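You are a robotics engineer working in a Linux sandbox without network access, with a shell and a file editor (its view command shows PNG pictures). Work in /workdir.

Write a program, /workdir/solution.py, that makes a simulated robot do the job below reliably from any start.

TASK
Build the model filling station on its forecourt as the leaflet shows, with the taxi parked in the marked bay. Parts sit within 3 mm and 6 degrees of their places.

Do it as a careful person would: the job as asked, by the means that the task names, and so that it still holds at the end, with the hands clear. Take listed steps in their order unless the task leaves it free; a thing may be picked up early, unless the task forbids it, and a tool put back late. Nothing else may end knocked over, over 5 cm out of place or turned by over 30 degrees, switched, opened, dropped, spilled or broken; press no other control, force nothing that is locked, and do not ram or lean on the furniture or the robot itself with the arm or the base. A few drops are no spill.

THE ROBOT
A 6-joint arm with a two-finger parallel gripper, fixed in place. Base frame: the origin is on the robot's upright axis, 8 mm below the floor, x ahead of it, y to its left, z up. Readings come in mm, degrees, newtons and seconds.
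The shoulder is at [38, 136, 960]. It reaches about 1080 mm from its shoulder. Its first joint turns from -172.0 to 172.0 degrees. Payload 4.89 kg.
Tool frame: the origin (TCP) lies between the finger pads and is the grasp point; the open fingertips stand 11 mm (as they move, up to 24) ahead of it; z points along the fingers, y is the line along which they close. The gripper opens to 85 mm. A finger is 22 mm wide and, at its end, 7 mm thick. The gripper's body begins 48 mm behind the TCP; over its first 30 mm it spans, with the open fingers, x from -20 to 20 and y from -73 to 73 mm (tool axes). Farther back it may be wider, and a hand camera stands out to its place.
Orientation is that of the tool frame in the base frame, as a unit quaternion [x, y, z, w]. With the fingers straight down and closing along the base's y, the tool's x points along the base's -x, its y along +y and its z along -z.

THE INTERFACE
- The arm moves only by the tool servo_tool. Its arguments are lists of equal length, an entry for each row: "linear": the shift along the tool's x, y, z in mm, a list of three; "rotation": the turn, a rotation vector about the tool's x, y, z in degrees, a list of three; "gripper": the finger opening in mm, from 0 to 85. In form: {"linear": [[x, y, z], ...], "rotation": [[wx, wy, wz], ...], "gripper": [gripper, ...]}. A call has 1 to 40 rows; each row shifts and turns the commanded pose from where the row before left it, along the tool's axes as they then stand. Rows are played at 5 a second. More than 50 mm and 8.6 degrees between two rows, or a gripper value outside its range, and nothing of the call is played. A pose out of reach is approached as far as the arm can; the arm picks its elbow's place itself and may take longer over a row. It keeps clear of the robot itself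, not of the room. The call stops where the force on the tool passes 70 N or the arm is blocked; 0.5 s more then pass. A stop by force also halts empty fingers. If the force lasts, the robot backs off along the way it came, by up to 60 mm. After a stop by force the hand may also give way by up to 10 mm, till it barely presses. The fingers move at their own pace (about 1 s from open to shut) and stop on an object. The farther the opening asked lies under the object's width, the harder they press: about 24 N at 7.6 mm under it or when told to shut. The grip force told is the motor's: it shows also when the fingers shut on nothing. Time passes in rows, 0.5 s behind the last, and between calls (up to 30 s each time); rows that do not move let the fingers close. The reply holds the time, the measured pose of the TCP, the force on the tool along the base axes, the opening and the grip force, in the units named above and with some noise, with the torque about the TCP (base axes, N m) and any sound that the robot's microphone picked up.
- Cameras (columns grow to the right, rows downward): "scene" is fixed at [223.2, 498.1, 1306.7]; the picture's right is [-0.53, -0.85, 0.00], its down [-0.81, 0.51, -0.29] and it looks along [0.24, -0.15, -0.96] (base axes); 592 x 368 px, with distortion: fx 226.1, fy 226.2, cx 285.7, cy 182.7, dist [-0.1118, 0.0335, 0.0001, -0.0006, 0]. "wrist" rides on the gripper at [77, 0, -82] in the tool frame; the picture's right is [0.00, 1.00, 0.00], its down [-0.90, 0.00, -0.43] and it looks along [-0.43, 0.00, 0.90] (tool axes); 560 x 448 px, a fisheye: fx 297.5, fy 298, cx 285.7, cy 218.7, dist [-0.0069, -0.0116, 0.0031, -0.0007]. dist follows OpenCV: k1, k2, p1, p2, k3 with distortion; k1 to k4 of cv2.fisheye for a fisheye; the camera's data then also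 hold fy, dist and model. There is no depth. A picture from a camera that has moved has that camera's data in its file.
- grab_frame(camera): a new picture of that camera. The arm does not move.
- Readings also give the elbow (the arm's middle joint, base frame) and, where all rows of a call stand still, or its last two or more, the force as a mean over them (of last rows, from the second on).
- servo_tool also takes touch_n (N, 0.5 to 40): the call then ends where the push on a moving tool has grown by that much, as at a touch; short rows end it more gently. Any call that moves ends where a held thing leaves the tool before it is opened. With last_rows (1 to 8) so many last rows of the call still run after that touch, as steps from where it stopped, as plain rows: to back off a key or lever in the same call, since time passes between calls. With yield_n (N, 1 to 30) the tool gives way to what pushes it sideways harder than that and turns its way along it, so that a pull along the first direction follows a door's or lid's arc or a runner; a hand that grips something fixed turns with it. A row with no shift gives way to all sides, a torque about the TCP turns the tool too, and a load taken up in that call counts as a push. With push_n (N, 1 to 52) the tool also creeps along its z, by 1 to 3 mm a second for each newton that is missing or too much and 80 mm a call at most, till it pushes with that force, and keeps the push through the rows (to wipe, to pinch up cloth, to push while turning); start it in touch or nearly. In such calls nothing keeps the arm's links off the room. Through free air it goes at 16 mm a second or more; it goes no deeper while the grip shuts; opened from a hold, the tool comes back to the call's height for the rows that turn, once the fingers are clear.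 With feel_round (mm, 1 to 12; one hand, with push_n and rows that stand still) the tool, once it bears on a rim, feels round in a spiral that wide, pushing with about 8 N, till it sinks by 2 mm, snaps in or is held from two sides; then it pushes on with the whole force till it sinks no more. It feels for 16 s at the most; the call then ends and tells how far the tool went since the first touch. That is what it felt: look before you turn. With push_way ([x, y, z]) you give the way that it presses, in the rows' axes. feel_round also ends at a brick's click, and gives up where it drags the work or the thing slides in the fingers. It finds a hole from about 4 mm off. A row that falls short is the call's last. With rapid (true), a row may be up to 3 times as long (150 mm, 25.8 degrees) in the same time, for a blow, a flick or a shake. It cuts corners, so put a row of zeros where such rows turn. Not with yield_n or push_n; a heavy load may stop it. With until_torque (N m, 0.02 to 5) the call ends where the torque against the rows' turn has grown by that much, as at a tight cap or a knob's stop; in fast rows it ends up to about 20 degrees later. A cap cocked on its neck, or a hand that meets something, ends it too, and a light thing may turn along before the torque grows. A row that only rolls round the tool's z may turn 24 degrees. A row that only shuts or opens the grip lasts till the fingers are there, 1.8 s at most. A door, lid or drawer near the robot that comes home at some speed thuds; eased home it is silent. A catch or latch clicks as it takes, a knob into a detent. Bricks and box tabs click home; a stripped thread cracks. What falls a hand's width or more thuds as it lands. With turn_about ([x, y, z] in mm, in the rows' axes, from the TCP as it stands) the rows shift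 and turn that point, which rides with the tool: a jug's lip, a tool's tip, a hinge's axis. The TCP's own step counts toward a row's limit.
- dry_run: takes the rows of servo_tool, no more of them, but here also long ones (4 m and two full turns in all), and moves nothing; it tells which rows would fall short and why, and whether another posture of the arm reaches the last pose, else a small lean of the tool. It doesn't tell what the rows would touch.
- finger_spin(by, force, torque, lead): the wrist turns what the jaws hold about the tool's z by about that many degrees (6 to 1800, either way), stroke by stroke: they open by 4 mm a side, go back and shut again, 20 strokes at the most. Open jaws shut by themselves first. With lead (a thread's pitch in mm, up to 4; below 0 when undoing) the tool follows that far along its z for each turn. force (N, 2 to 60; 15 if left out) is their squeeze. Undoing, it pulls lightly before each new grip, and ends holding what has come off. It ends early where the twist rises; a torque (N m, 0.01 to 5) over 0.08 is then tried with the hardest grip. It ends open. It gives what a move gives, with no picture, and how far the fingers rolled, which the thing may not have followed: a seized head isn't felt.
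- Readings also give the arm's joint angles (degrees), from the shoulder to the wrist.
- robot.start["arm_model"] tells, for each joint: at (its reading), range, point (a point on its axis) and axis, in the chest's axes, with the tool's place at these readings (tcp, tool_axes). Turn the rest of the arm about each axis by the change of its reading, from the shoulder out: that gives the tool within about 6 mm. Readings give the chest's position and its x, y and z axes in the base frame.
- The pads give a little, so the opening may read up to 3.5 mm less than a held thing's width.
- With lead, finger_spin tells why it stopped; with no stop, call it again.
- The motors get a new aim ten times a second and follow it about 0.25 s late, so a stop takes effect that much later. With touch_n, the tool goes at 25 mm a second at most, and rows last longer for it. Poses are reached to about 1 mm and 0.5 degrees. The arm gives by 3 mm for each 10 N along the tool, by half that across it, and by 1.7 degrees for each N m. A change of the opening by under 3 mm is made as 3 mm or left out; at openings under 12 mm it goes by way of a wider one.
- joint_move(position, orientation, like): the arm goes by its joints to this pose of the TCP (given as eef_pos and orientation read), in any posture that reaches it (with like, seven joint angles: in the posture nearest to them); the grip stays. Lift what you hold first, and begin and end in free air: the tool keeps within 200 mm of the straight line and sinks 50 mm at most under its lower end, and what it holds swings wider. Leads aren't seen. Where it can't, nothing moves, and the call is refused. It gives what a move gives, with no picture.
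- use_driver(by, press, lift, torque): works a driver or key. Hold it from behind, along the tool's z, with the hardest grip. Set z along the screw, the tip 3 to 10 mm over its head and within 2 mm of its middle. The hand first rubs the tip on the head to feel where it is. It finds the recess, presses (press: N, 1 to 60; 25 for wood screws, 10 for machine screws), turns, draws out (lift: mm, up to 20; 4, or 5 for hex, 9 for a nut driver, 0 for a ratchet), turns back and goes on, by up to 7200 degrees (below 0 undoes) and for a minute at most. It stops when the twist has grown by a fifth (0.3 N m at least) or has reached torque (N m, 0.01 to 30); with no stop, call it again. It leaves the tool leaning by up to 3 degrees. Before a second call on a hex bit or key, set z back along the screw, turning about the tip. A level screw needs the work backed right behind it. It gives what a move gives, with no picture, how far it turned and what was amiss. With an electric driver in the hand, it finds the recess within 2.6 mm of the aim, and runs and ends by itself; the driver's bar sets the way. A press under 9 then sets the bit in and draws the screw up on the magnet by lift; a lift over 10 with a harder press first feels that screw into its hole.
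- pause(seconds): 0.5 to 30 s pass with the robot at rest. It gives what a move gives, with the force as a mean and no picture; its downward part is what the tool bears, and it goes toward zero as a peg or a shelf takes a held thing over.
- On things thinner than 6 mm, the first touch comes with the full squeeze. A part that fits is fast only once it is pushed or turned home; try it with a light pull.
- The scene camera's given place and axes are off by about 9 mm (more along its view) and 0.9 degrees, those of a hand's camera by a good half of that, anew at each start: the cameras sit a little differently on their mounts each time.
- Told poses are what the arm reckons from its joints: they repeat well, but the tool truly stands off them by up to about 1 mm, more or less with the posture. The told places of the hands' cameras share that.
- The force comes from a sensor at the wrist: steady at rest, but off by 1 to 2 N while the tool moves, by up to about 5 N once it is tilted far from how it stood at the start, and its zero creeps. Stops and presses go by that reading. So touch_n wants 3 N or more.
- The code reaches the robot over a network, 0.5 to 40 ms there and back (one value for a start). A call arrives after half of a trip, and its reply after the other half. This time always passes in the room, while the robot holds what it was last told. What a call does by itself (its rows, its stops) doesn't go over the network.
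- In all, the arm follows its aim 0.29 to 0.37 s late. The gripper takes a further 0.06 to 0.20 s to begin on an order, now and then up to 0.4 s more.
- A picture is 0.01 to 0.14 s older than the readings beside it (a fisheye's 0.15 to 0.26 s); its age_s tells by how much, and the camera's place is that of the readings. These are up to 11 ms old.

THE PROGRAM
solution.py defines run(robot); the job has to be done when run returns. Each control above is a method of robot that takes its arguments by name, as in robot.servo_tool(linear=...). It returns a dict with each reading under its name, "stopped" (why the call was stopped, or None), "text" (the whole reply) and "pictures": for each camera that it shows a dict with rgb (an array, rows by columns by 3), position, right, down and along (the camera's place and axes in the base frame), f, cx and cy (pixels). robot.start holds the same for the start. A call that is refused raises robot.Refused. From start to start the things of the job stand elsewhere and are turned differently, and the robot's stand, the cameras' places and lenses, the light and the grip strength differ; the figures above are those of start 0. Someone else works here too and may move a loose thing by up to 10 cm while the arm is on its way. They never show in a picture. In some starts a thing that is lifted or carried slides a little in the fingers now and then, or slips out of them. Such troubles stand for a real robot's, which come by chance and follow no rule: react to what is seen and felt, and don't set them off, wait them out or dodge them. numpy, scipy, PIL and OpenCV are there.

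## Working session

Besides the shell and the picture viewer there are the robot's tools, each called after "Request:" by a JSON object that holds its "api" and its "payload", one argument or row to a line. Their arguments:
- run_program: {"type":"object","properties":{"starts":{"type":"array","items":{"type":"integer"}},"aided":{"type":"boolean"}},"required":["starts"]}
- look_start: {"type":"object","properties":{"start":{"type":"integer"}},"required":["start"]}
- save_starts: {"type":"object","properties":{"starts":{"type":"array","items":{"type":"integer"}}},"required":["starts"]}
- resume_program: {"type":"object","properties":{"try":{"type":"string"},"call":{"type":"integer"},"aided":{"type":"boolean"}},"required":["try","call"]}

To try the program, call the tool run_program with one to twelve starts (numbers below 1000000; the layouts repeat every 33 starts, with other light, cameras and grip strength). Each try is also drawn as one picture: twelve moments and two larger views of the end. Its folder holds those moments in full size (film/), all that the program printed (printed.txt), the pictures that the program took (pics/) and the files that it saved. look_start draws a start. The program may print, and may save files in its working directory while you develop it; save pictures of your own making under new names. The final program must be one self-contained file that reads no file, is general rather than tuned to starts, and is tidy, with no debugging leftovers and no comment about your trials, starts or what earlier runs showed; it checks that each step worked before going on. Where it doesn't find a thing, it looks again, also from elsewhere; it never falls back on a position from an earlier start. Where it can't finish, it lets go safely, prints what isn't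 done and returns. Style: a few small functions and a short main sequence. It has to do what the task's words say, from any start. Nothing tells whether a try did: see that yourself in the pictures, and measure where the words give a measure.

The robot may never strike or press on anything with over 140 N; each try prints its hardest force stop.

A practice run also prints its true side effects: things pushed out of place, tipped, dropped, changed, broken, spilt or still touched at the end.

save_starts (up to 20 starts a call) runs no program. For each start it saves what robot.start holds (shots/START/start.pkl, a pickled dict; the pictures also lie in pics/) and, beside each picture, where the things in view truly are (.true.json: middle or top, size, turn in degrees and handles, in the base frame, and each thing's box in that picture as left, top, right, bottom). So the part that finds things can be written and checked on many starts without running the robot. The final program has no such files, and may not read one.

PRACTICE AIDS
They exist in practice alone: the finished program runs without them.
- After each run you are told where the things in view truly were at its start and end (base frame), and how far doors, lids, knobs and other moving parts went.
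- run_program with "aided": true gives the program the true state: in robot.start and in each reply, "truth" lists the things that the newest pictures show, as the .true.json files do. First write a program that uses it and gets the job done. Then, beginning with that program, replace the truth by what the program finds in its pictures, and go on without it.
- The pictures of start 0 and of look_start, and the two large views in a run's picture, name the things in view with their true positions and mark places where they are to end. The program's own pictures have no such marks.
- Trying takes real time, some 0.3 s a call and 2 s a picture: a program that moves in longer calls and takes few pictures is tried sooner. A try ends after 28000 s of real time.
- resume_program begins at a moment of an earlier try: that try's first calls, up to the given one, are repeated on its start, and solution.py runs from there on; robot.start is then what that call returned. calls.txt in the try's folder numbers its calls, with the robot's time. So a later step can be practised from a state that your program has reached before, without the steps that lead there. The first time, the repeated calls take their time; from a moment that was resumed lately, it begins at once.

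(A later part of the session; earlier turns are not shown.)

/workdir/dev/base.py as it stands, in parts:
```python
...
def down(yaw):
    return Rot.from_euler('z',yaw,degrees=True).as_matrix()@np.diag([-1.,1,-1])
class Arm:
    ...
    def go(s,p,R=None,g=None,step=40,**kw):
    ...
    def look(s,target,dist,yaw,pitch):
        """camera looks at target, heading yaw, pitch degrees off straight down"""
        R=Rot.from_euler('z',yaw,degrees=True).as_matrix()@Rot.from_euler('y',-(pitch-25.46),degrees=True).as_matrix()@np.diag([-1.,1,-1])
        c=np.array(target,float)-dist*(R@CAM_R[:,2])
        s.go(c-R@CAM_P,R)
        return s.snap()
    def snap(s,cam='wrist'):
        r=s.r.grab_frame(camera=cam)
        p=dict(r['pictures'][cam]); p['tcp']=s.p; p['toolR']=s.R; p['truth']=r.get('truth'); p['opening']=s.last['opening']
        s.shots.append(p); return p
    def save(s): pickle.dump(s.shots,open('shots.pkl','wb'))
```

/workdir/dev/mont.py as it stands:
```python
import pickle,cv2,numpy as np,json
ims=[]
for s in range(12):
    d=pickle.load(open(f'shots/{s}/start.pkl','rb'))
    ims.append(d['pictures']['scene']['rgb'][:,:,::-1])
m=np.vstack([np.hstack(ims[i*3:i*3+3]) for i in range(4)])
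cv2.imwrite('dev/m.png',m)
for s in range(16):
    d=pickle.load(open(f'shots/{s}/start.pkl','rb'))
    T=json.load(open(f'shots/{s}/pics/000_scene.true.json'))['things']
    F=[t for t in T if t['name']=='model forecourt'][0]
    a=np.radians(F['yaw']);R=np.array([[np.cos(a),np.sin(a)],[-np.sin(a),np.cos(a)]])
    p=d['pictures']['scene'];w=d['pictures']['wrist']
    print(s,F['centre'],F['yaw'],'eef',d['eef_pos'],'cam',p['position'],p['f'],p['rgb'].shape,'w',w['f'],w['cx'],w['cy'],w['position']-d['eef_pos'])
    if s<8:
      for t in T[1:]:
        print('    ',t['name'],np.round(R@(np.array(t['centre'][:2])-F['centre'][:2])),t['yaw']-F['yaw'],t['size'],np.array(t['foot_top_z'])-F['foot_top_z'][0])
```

View /workdir/dev/m.png

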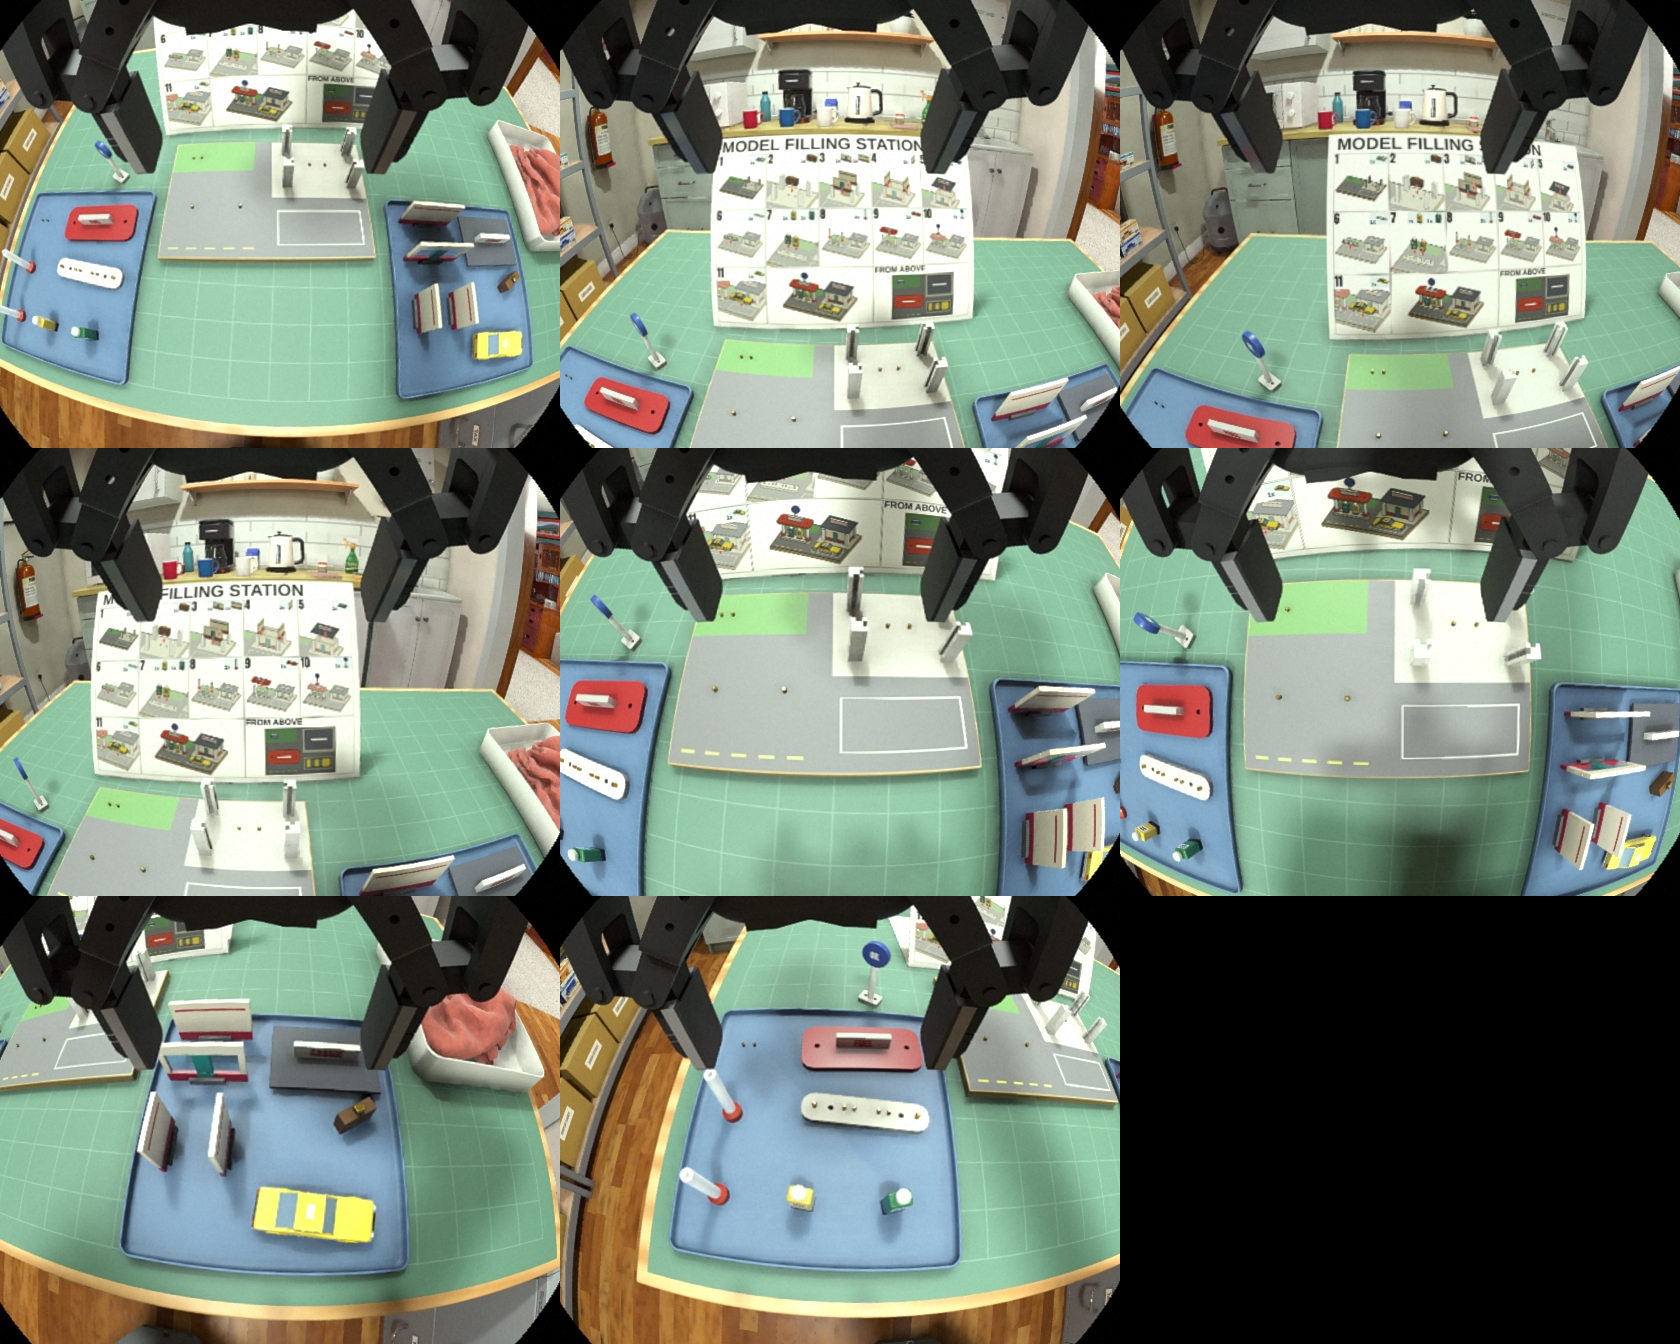

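View /workdir/runs/003_start0/film.png

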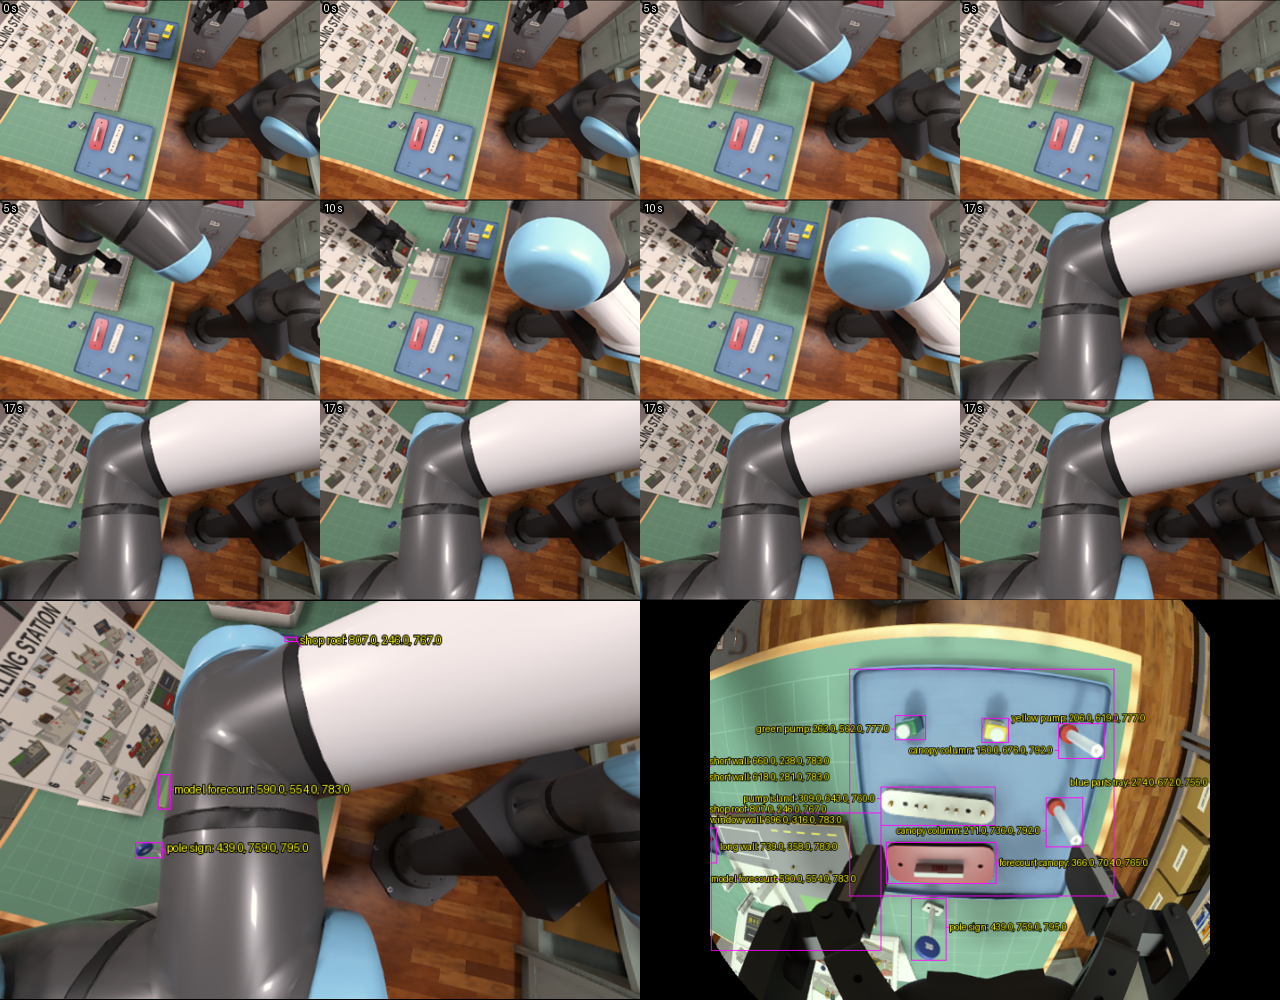

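```bash
cd /workdir; cat > dev/cam.py <<'E'
import numpy as np, cv2, pickle
def axes(p):
    R=np.array([p['right'],p['down'],p['along']],float).T
    u,_,v=np.linalg.svd(R); return u@v
def proj(p,X):
    X=np.asarray(X,float); q=(X-p['position'])@axes(p)
    r=np.hypot(q[...,0],q[...,1])+1e-9; th=np.arctan2(r,q[...,2]); k=p['dist']
    td=th*(1+k[0]*th**2+k[1]*th**4+k[2]*th**6+k[3]*th**8)
    return np.stack([p['f']*td*q[...,0]/r+p['cx'],p['fy']*td*q[...,1]/r+p['cy']],-1)
def ray(p,uv,flip=False):
    uv=np.array(uv,float)
    if flip: uv=np.array([559,447])-uv
    x=(uv[...,0]-p['cx'])/p['f']; y=(uv[...,1]-p['cy'])/p['fy']; td=np.hypot(x,y)+1e-12; th=td.copy() if hasattr(td,'copy') else td; k=p['dist']
    for _ in range(10): th=td/(1+k[0]*th**2+k[1]*th**4+k[2]*th**6+k[3]*th**8)
    return np.stack([np.sin(th)*x/td,np.sin(th)*y/td,np.cos(th)],-1)@axes(p).T
def tri(obs,flip=True):
    A=np.zeros((3,3));b=np.zeros(3)
    for p,uv in obs:
        d=ray(p,uv,flip);M=np.eye(3)-np.outer(d,d);A+=M;b+=M@p['position']
    return np.linalg.solve(A,b)
def ortho(p,o,ex,ey,w,h,res):
    u=(np.arange(int(w/res))+.5)*res-w/2; v=(np.arange(int(h/res))+.5)*res-h/2
    X=np.asarray(o)+u[None,:,None]*np.asarray(ex)-v[:,None,None]*np.asarray(ey)
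    m=proj(p,X).astype(np.float32)
    return cv2.remap(np.ascontiguousarray(p['rgb'][:,:,::-1]),m[...,0],m[...,1],cv2.INTER_CUBIC)
def load(run): return pickle.load(open(run+'/shots.pkl','rb'))
def Rz(a):
    a=np.radians(a); return np.array([[np.cos(a),-np.sin(a),0],[np.sin(a),np.cos(a),0],[0,0,1]])
def grid(ims,n):
    ims=list(ims);h=max(i.shape[0] for i in ims);w=max(i.shape[1] for i in ims)
    ims=[cv2.copyMakeBorder(i,0,h-i.shape[0],0,w-i.shape[1],cv2.BORDER_CONSTANT) for i in ims]
    while len(ims)%n: ims.append(ims[0]*0)
    return np.vstack([np.hstack(ims[i:i+n]) for i in range(0,len(ims),n)])
E
cd dev; python3 -c "
from cam import *
S=load('../runs/003_start0')
F=np.array([590,554,748.]);R=Rz(-43)
for n,o in dict(bl=[(1,(716-560,326)),(2,(1331-1120,338)),(3,(95,775-448))],br=[(1,(973-560,318)),(2,(1583-1120,319)),(3,(359,777-448))],tl=[(1,(716-560,139)),(2,(1332-1120,137)),(3,(99,592-448))],tr=[(2,(1574-1120,143)),(3,(346,582-448))]).items():
    print(n,R.T@(tri([(S[i],uv) for i,uv in o])-F))
for s in S:
    print(np.round(s['toolR'].T@(s['position']-s['tcp']),2),s['age_s'])
"; cat ../runs/003_start0/calls.txt | head -8
```

```text
bl [-188.96400418  136.90231826    6.27590474]
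br [232.05418964 160.31787369  -2.23235762]
tl [-192.3207186   280.5470425   267.73746332]
tr [211.92935886 289.92439726 268.48571351]
[ 76.88   0.25 -80.74] 0.201
[ 76.59   0.48 -80.87] 0.212
[ 77.03   0.22 -81.01] 0.213
[ 76.91   0.4  -81.18] 0.192
[ 76.89   0.53 -81.1 ] 0.204
[ 77.     0.47 -81.72] 0.205
[ 76.66   0.54 -81.3 ] 0.186
[ 76.81   0.21 -81.18] 0.194
1 2.1 s servo_tool
2 2.1 s grab_frame
3 3.9 s servo_tool
4 3.9 s grab_frame
5 5.3 s servo_tool
6 5.3 s grab_frame
7 7.2 s servo_tool
8 7.2 s grab_frame
```

```bash
cd /workdir; sed -i 's/        s.go(c-R@CAM_P,R)/        s.go(c-R@CAM_P,R); s.last=s.r.pause(seconds=0.6)/' dev/base.py; cat > dev/e2.py <<'E'
def run(robot):
    a=Arm(robot)
    F=np.array([590,554,748.]); yaw=-43
    Rf=Rot.from_euler('z',yaw,degrees=True).as_matrix()
    W=lambda x,y,z: F+Rf@np.array([x,y,z])
    a.go(W(0,-150,300),down(yaw+90))
    bl=np.array([-190,137,3.]);br=np.array([230,158,3.]);tl=np.array([-197,275,268.])
    for v in (0.73,0.45,0.17):
        for u in (0.1,0.3,0.5,0.7,0.9):
            a.look(W(*(bl+u*(br-bl)+v*(tl-bl))),150,yaw+93,60 if v>0.2 else 50)
    a.go(W(0,-100,200),down(yaw+90))
    a.save()
E
cat dev/base.py dev/e2.py > solution.py
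```

```text
(no output)
```

Request:
{"api": "run_program", "payload": {
  "starts": [0],
  "aided": true
}}

```text
start 0: the program ran to its end; ended at 46 s after 47 calls; force stops 0; side effects: none; picture: runs/004_start0/film.png
truly, at the start (base frame, mm): model forecourt middle [590.0, 554.0, 783.0], turned -43.0 degrees; shop counter middle [774.0, 175.0, 767.0], turned 165.0 degrees; long wall middle [739.0, 358.0, 783.0], turned -45.0 degrees; window wall middle [696.0, 316.0, 783.0], turned -45.0 degrees; short wall middle [618.0, 281.0, 783.0], turned -45.0 degrees; short wall middle [660.0, 238.0, 783.0], turned -45.0 degrees; shop roof middle [807.0, 246.0, 767.0], turned -45.0 degrees; pump island middle [309.0, 643.0, 760.0], turned -49.0 degrees; green pump middle [263.0, 562.0, 777.0], turned -33.0 degrees; yellow pump middle [206.0, 619.0, 777.0], turned -53.0 degrees; canopy column middle [211.0, 736.0, 792.0], turned -45.0 degrees; canopy column middle [150.0, 676.0, 792.0], turned -45.0 degrees; forecourt canopy middle [366.0, 704.0, 765.0], turned -42.0 degrees; pole sign middle [439.0, 759.0, 795.0], turned 106.0 degrees; model taxi middle [676.0, 134.0, 769.0], turned -51.0 degrees; blue parts tray middle [710.0, 231.0, 755.0], turned -45.0 degrees
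truly, at the end (base frame, mm): model forecourt middle [590.0, 554.0, 783.0], turned -43.0 degrees; shop counter middle [774.0, 175.0, 767.0], turned 165.0 degrees; long wall middle [739.0, 358.0, 783.0], turned -45.0 degrees; window wall middle [696.0, 316.0, 783.0], turned -45.0 degrees; short wall middle [618.0, 281.0, 783.0], turned -45.0 degrees; short wall middle [660.0, 238.0, 783.0], turned -45.0 degrees; shop roof middle [807.0, 246.0, 767.0], turned -45.0 degrees; pump island middle [309.0, 643.0, 760.0], turned -49.0 degrees; green pump middle [263.0, 562.0, 777.0], turned -33.0 degrees; yellow pump middle [206.0, 619.0, 777.0], turned -53.0 degrees; canopy column middle [211.0, 736.0, 792.0], turned -45.0 degrees; canopy column middle [150.0, 676.0, 792.0], turned -45.0 degrees; forecourt canopy middle [366.0, 704.0, 765.0], turned -42.0 degrees; pole sign middle [439.0, 759.0, 795.0], turned 106.0 degrees; model taxi middle [676.0, 134.0, 769.0], turned -51.0 degrees; model filling station leaflet middle [770.0, 713.0, 881.0], turned -41.0 degrees
go [ 487.7  444.3 1048. ] err [ 0.1  0.  -0.5] [-0.11 -0.05 -0.33] [33.6, 16.1, 0.0, 85.5, 101.7, 90.1, -13.2] 2.1 [-0.2, 0.1, -0.5]
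go [628.7 818.5 995.6] err [-2.53  0.8   0.63] [ 0.13 -0.25  0.25] [47.2, 62.0, 0.0, 30.8, 127.1, 88.2, -2.6] 5.0 [-2.1, 0.5, 1.2]
go [693.  764.3 995.6] err [ 0.17 -0.19  0.53] [-0.05 -0.12 -0.18] [41.4, 60.9, 0.0, 33.1, 128.1, 85.2, -6.9] 7.5 [-2.6, 1.4, 1.4]
go [757.3 710.1 995.6] err [-0.03 -0.27 -0.07] [-0.05 -0.12 -0.18] [35.8, 61.5, 0.0, 31.7, 126.9, 82.1, -11.6] 9.9 [-2.2, 0.4, 1.1]
go [821.6 655.9 995.6] err [ 0.37  0.35 -0.07] [0.27 0.35 0.3 ] [30.3, 64.5, 0.0, 26.1, 123.8, 78.6, -16.6] 12.4 [-1.8, 0.3, 0.3]
go [885.9 601.6 995.6] err [-0.12 -0.84  0.03] [-0.1  -0.02 -0.17] [25.3, 72.7, 0.0, 9.1, 113.8, 76.4, -20.6] 14.9 [-2.0, 1.1, 0.8]
go [603.8 788.9 921.4] err [-0.31 -0.3   0.13] [0.11 0.13 0.31] [46.9, 57.1, 0.0, 51.8, 143.5, 88.2, -2.8] 18.6 [-1.4, -0.3, 1.1]
go [668.1 734.7 921.4] err [-0.21  0.01  0.13] [-0.28  0.05 -0.22] [41.1, 56.3, 0.0, 53.3, 143.9, 85.2, -7.1] 21.2 [-2.4, 1.3, 0.8]
go [732.4 680.5 921.4] err [-1.01 -0.07  0.33] [ 0.47 -0.03 -0.07] [35.1, 56.6, 0.0, 52.6, 142.6, 81.2, -12.3] 23.7 [-1.6, 0.4, 1.5]
go [796.7 626.3 921.4] err [ 0.19 -0.26 -0.27] [-0.2  -0.07 -0.14] [29.5, 58.5, 0.0, 48.7, 140.0, 78.7, -16.9] 26.1 [-1.7, 0.6, 0.4]
go [861.  572.  921.4] err [ 0.29 -0.24  0.33] [ 0.04 -0.05  0.28] [24.2, 62.0, 0.0, 41.3, 135.1, 75.7, -22.0] 28.6 [-1.1, 0.1, 1.1]
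go [584.8 766.3 849.9] err [ 0.31  0.56 -0.26] [-0.1  -0.01  0.01] [47.0, 59.2, 0.0, 53.1, 136.8, 88.9, -2.8] 32.2 [-0.5, 0.5, 0.8]
go [649.1 712.1 849.9] err [ 0.01 -0.12  0.14] [ 0.15 -0.01 -0.05] [41.1, 58.2, 0.0, 55.0, 137.5, 86.2, -8.2] 34.7 [-1.6, 0.8, 1.2]
go [713.4 657.9 849.9] err [-0.09 -0.11  0.54] [ 0.15 -0.01 -0.05] [35.3, 58.6, 0.0, 54.0, 136.4, 83.9, -13.5] 37.1 [-1.7, 1.1, 0.9]
go [777.7 603.7 849.9] err [ 0.01 -0.19 -0.06] [ 0.15 -0.01 -0.05] [29.7, 60.5, 0.0, 50.3, 133.8, 81.7, -18.7] 39.6 [-1.7, 0.3, 0.8]
go [842.  549.5 849.9] err [-0.09  0.42  0.04] [ 0.15 -0.01 -0.05] [24.4, 63.9, 0.0, 43.1, 129.3, 79.6, -23.6] 42.0 [-2.2, 1.3, 1.2]
go [521.8 480.9 948. ] err [-0.3  -0.96 -2.8 ] [-0.33  0.48 -0.08] [34.6, 26.5, 0.0, 86.6, 113.7, 90.2, -12.3] 45.7 [0.5, 0.6, -0.6]
```

```bash
cd /workdir/dev; python3 -c "
from cam import *
S=load('../runs/004_start0')
ims=[cv2.resize(s['rgb'][::-1,::-1,::-1][125:335,170:380],None,fx=2.6,fy=2.6,interpolation=cv2.INTER_CUBIC) for s in S]
cv2.imwrite('m.png',grid(ims[:6],3))
cv2.imwrite('m2.png',grid(ims[6:11],3))
ims=[cv2.resize(s['rgb'][::-1,::-1,::-1][125:335,a:a+340],None,fx=2.6,fy=2.6,interpolation=cv2.INTER_CUBIC) for s,a in ((S[11],170),(S[13],170))]
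cv2.imwrite('m3.png',grid(ims,2))
"
```

```text
(no output)
```

View /workdir/dev/m.png

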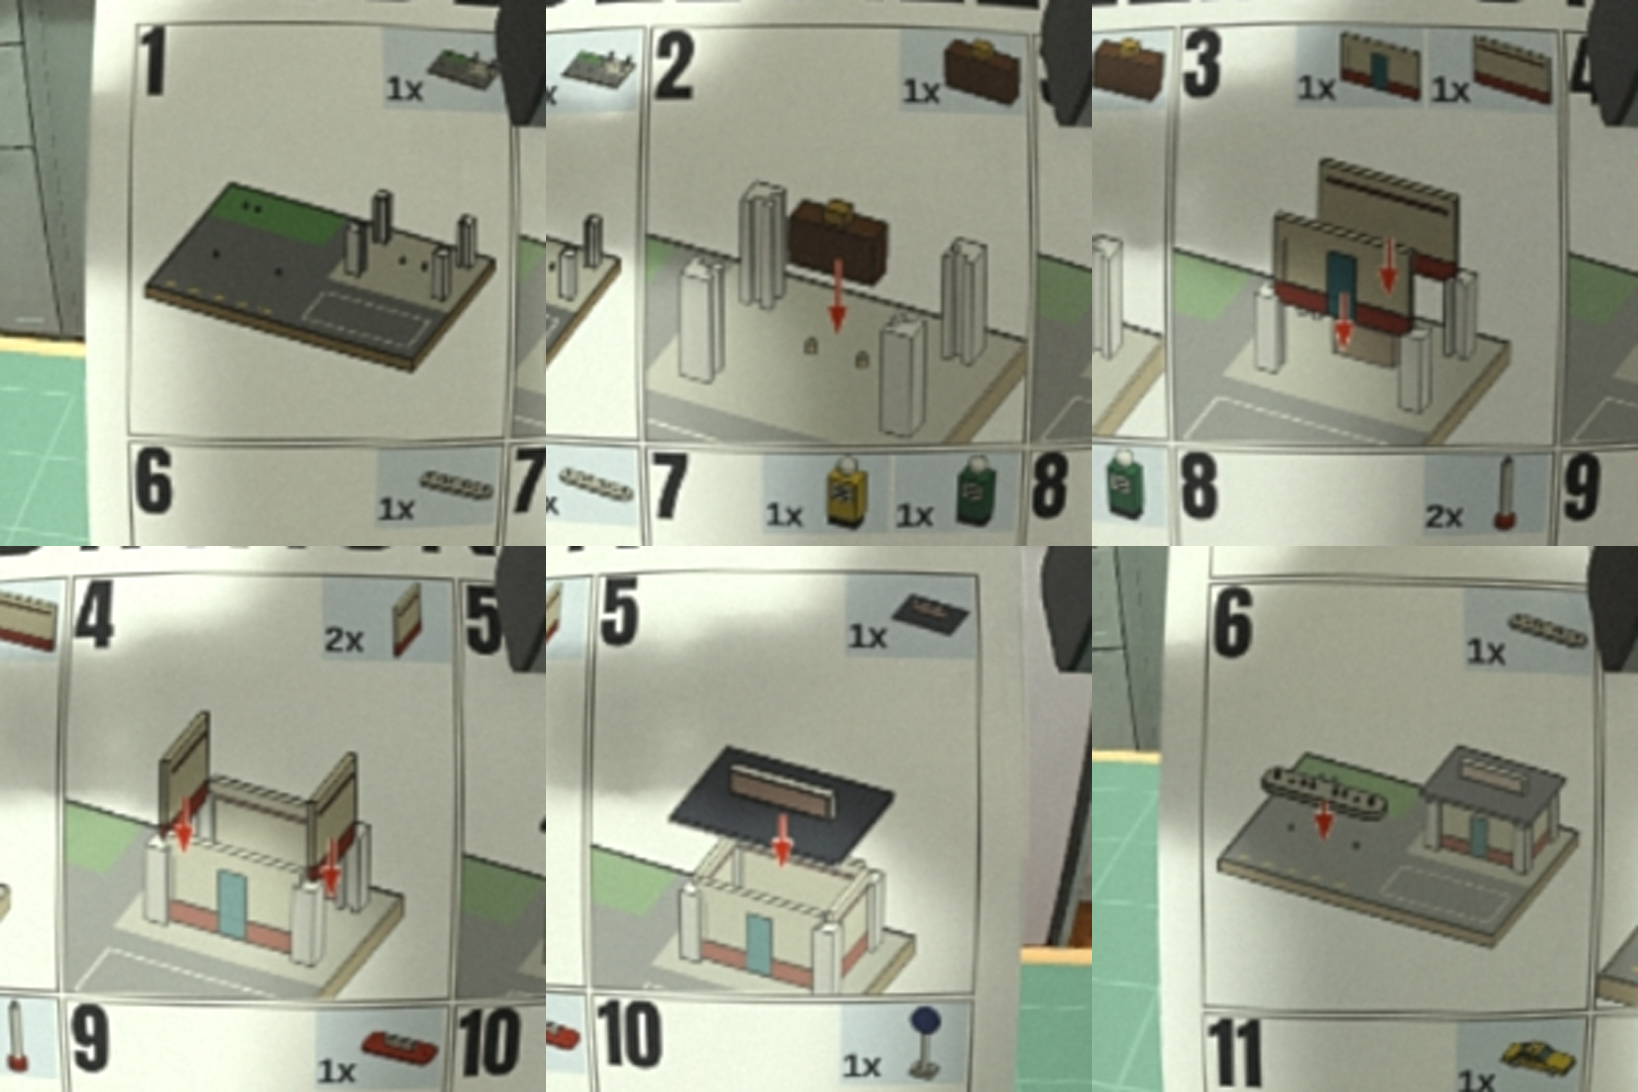

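View /workdir/dev/m2.png

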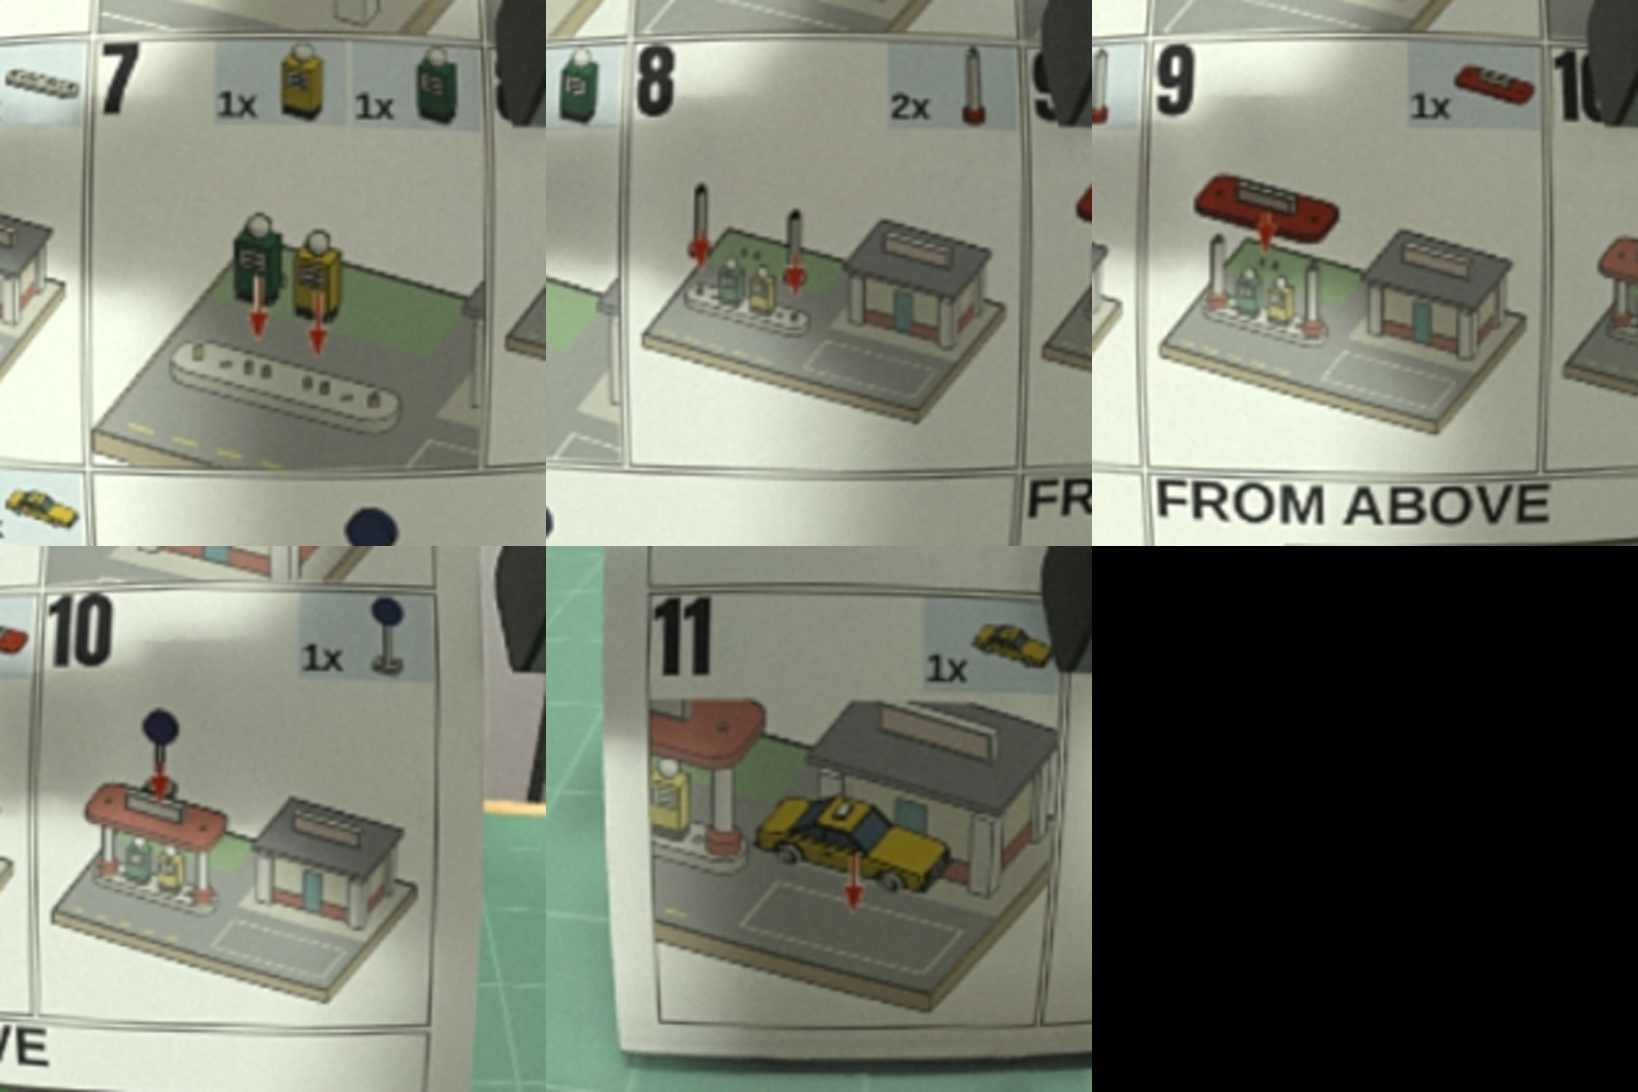

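View /workdir/dev/m3.png

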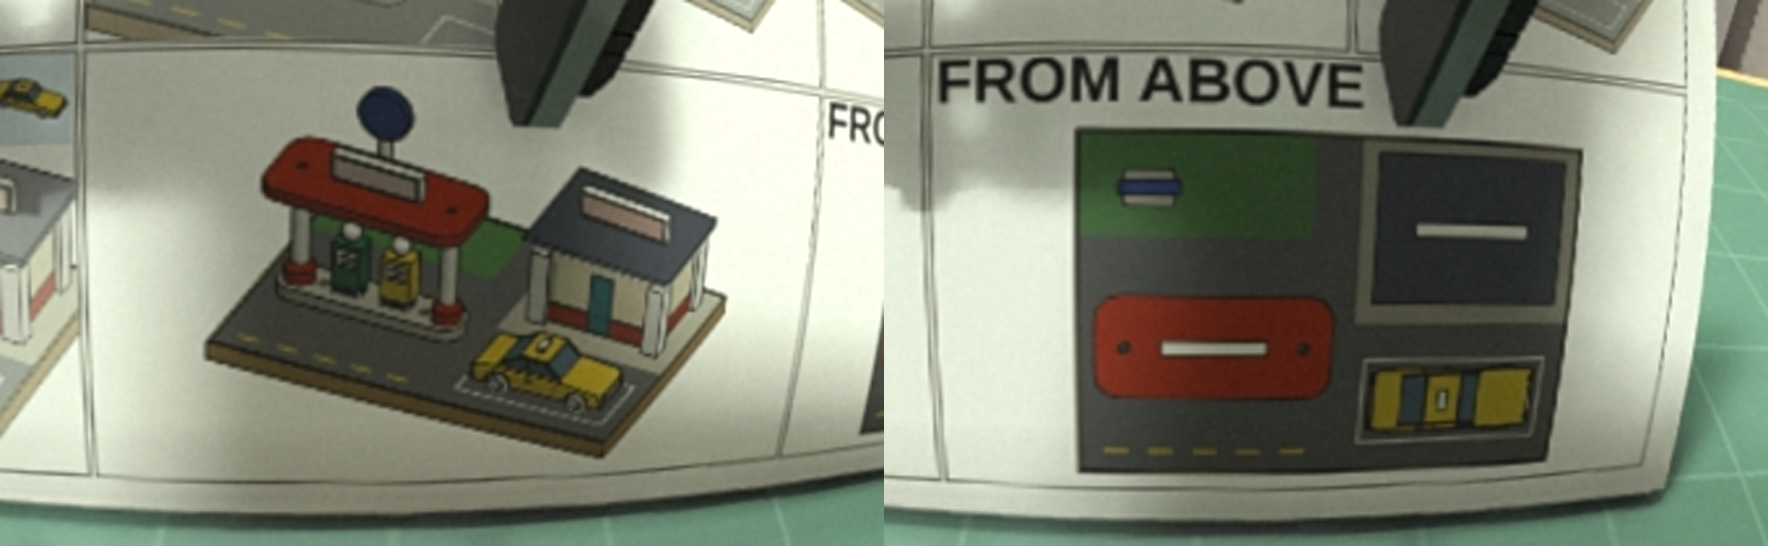

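```bash
cd /workdir; sed -i "s/^        print('go'.*$//" dev/base.py; cat > dev/e3.py <<'E'
def run(robot):
    a=Arm(robot)
    F=np.array([590,554,748.]); yaw=-43
    Rf=Rot.from_euler('z',yaw,degrees=True).as_matrix()
    W=lambda x,y,z: F+Rf@np.array([x,y,z])
    a.go(W(0,-150,300),down(yaw+90))
    Y=yaw+90
    def up(): a.go(a.p+[0,0,50])
    for t,d,y,p in [((0,-20,10),300,0,25),((0,-20,10),280,80,30),((0,-20,10),280,0,55),((0,-20,10),280,-80,30),((0,-40,10),260,-40,10)]:
        a.look(W(*t),d,Y+y,p)
    for t,views in [((85,50,50),[(170,0,25),(170,0,55),(170,-70,50),(170,70,45),(160,0,8)]),
                    ((240,-75,50),[(170,0,25),(170,0,60),(170,-70,50),(170,70,50)]),
                    ((237,-180,45),[(170,0,25),(170,-80,60),(170,80,60)]),
                    ((380,-110,25),[(170,0,25),(170,0,65),(170,80,60)]),
                    ((349,-249,25),[(170,0,10),(170,0,65),(170,80,60)]),
                    ((-266,-100,20),[(170,0,10),(170,0,50),(170,80,60)]),
                    ((-285,-215,35),[(160,0,15),(160,0,65),(160,80,60),(160,130,50)]),
                    ((-403,-170,60),[(160,0,15),(170,0,60),(170,80,60)]),
                    ((-250,47,65),[(160,0,25),(170,-30,60),(170,60,60)])]:
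        up()
        for d,y,p in views: a.look(W(*t),d,Y+y,p)
    up()
    a.go(W(0,-180,120),down(Y))
    for g in (85,40,14,5,0):
        a.go(a.p,g=g); a.last=robot.pause(seconds=1); a.snap(); print(g,a.last['opening'],a.last['finger_force'])
    a.save()
E
cat dev/base.py dev/e3.py > solution.py; sed -i 's/if s<8:/if s>=8:/; s/for t in T\[1:\]:/for t in [t for t in T if t["name"] in ("shop counter","shop roof","forecourt canopy","pole sign","model taxi","pump island","blue parts tray") or t["tilt"]]:/; s/^    print(s,F.*/    print(s,len(T))/' dev/mont.py; python3 dev/mont.py | cut -c1-60 | tail -n +9
```

```text
8 15
     shop counter [ 297. -214.] -4.0 [40.0, 14.0, 31.0] [ 4.
     shop roof [376. -44.] 2.0 [120.0, 86.0, 30.0] [ 4. 34.]
     pump island [-274. -153.] -1.0 [128.0, 30.0, 16.0] [ 4.
     forecourt canopy [-281.  -70.] 6.0 [136.0, 60.0, 26.0] 
     pole sign [-370.    1.] -53.0 [34.0, 20.0, 94.0] [ 0. 9
     model taxi [ 406. -212.] -92.0 [105.0, 40.0, 35.0] [ 4.
9 16
     shop counter [ 358. -289.] 210.0 [40.0, 14.0, 31.0] [ 4
     shop roof [ 367. -105.] -6.0 [120.0, 86.0, 30.0] [ 4. 3
     pump island [-287. -134.] -9.0 [128.0, 30.0, 16.0] [ 4.
     forecourt canopy [-272.   63.] 12.0 [136.0, 60.0, 26.0]
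     pole sign [-315.  -45.] 194.0 [34.0, 20.0, 94.0] [ 4. 9
     model taxi [ 264. -280.] -7.0 [105.0, 40.0, 35.0] [ 4. 
     blue parts tray [ 300. -179.] -6.0 [270.0, 290.0, 14.0]
10 15
     shop counter [ 394. -143.] 10.0 [40.0, 14.0, 31.0] [ 4.
     shop roof [385. -55.] 2.0 [120.0, 86.0, 30.0] [ 4. 34.]
     pump island [-274. -166.] -3.0 [128.0, 30.0, 16.0] [ 4.
     forecourt canopy [-278.  -83.] 4.0 [136.0, 60.0, 26.0] 
     pole sign [-427.  -63.] 44.0 [34.0, 20.0, 94.0] [ 4. 98
     model taxi [ 377. -228.] -4.0 [105.0, 40.0, 35.0] [ 4. 
11 15
     shop counter [ 410. -164.] 134.0 [40.0, 14.0, 31.0] [ 4
     shop roof [377. -63.] 1.0 [120.0, 86.0, 30.0] [ 4. 34.]
     pump island [-258. -152.] -2.0 [128.0, 30.0, 16.0] [ 4.
     forecourt canopy [-340.   83.] 170.0 [136.0, 60.0, 26.0
     pole sign [-219.   27.] 150.0 [34.0, 20.0, 94.0] [ 0. 9
     model taxi [ 308. -253.] 7.0 [105.0, 40.0, 35.0] [ 4. 3
12 15
     shop counter [ 311. -157.] -91.0 [40.0, 14.0, 31.0] [ 4
     shop roof [ 395. -125.] -98.0 [120.0, 86.0, 30.0] [ 4. 
     pump island [-277. -169.] -6.0 [128.0, 30.0, 16.0] [ 4.
     forecourt canopy [-246.   62.] 179.0 [136.0, 60.0, 26.0
     pole sign [-418.   56.] -42.0 [34.0, 20.0, 94.0] [ 0. 9
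     model taxi [ 375. -247.] 199.0 [105.0, 40.0, 35.0] [ 4.
13 16
     shop counter [ 357. -154.] -66.0 [40.0, 14.0, 31.0] [ 4
     shop roof [366. -76.] -1.0 [120.0, 86.0, 30.0] [ 4. 34.
     pump island [-268. -140.] -5.0 [128.0, 30.0, 16.0] [ 4.
     forecourt canopy [-355.  100.] 180.0 [136.0, 60.0, 26.0
     pole sign [-422.  -15.] -90.0 [34.0, 20.0, 94.0] [ 4. 9
     model taxi [ 350. -249.] -7.0 [105.0, 40.0, 35.0] [ 4. 
     blue parts tray [-313. -144.] -1.0 [270.0, 290.0, 14.0]
14 16
     shop counter [ 342. -314.] 153.0 [40.0, 14.0, 31.0] [ 0
     shop roof [228. -94.] 90.0 [120.0, 86.0, 30.0] [ 4. 34.
     pump island [-265. -149.] -4.0 [128.0, 30.0, 16.0] [ 4.
     forecourt canopy [-268.  -66.] 3.0 [136.0, 60.0, 26.0] 
     pole sign [-355.   27.] 34.0 [34.0, 20.0, 94.0] [ 0. 94
     model taxi [ 400. -107.] 84.0 [105.0, 40.0, 35.0] [ 4. 
     blue parts tray [-310. -154.] 0.0 [270.0, 290.0, 14.0] 
15 16
     shop counter [ 356. -174.] 218.0 [40.0, 14.0, 31.0] [ 4
     shop roof [380. -69.] 1.0 [120.0, 86.0, 30.0] [ 4. 34.]
     pump island [-274. -147.] -3.0 [128.0, 30.0, 16.0] [ 4.
     forecourt canopy [-279.  -65.] 4.0 [136.0, 60.0, 26.0] 
     pole sign [-297.   91.] -128.0 [34.0, 20.0, 94.0] [ 0. 
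     model taxi [ 371. -242.] -5.0 [105.0, 40.0, 35.0] [ 4. 
     blue parts tray [ 323. -151.] 1.0 [270.0, 290.0, 14.0] 
```

Request:
{"api": "run_program", "payload": {
  "starts": [0],
  "aided": true
}}

```text
start 0: the program ran to its end; ended at 168 s after 135 calls; force stops 0; side effects: none; picture: runs/005_start0/film.png
truly, at the start (base frame, mm): model forecourt middle [590.0, 554.0, 783.0], turned -43.0 degrees; shop counter middle [774.0, 175.0, 767.0], turned 165.0 degrees; long wall middle [739.0, 358.0, 783.0], turned -45.0 degrees; window wall middle [696.0, 316.0, 783.0], turned -45.0 degrees; short wall middle [618.0, 281.0, 783.0], turned -45.0 degrees; short wall middle [660.0, 238.0, 783.0], turned -45.0 degrees; shop roof middle [807.0, 246.0, 767.0], turned -45.0 degrees; pump island middle [309.0, 643.0, 760.0], turned -49.0 degrees; green pump middle [263.0, 562.0, 777.0], turned -33.0 degrees; yellow pump middle [206.0, 619.0, 777.0], turned -53.0 degrees; canopy column middle [211.0, 736.0, 792.0], turned -45.0 degrees; canopy column middle [150.0, 676.0, 792.0], turned -45.0 degrees; forecourt canopy middle [366.0, 704.0, 765.0], turned -42.0 degrees; pole sign middle [439.0, 759.0, 795.0], turned 106.0 degrees; model taxi middle [676.0, 134.0, 769.0], turned -51.0 degrees; blue parts tray middle [710.0, 231.0, 755.0], turned -45.0 degrees
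truly, at the end (base frame, mm): model forecourt middle [590.0, 554.0, 783.0], turned -43.0 degrees; shop counter middle [774.0, 175.0, 767.0], turned 165.0 degrees; long wall middle [739.0, 358.0, 783.0], turned -45.0 degrees; window wall middle [696.0, 316.0, 783.0], turned -45.0 degrees; short wall middle [618.0, 281.0, 783.0], turned -45.0 degrees; short wall middle [660.0, 238.0, 783.0], turned -45.0 degrees; shop roof middle [807.0, 246.0, 767.0], turned -45.0 degrees; pump island middle [309.0, 643.0, 760.0], turned -49.0 degrees; green pump middle [263.0, 562.0, 777.0], turned -33.0 degrees; yellow pump middle [206.0, 619.0, 777.0], turned -53.0 degrees; canopy column middle [211.0, 736.0, 792.0], turned -45.0 degrees; canopy column middle [150.0, 676.0, 792.0], turned -45.0 degrees; forecourt canopy middle [366.0, 704.0, 765.0], turned -42.0 degrees; pole sign middle [439.0, 759.0, 795.0], turned 106.0 degrees; model taxi middle [676.0, 134.0, 769.0], turned -51.0 degrees; blue parts tray middle [710.0, 231.0, 755.0], turned -45.0 degrees
85 85.3 0.1
40 39.9 0.0
14 14.1 0.1
5 4.0 0.1
0 0.0 19.5
```

```bash
cd /workdir/dev; python3 -c "
from cam import *
S=load('../runs/005_start0')
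print(len(S))
ims=[cv2.resize(s['rgb'][::-1,::-1,::-1][110:370,115:435],None,fx=1.7,fy=1.7,interpolation=cv2.INTER_CUBIC) for s in S]
for i,m in enumerate(ims): cv2.putText(m,str(i),(5,430),0,.8,(0,0,255),2)
cv2.imwrite('m.png',grid([ims[i] for i in (5,6,9,10,11,12,13,15,16)],3))
cv2.imwrite('m2.png',grid([ims[i] for i in (17,18,19,20,21,22,23,24,25)],3))
cv2.imwrite('m3.png',grid([ims[i] for i in (26,27,28,29,30,31,33,34,35)],3))
"
```

```text
41
```

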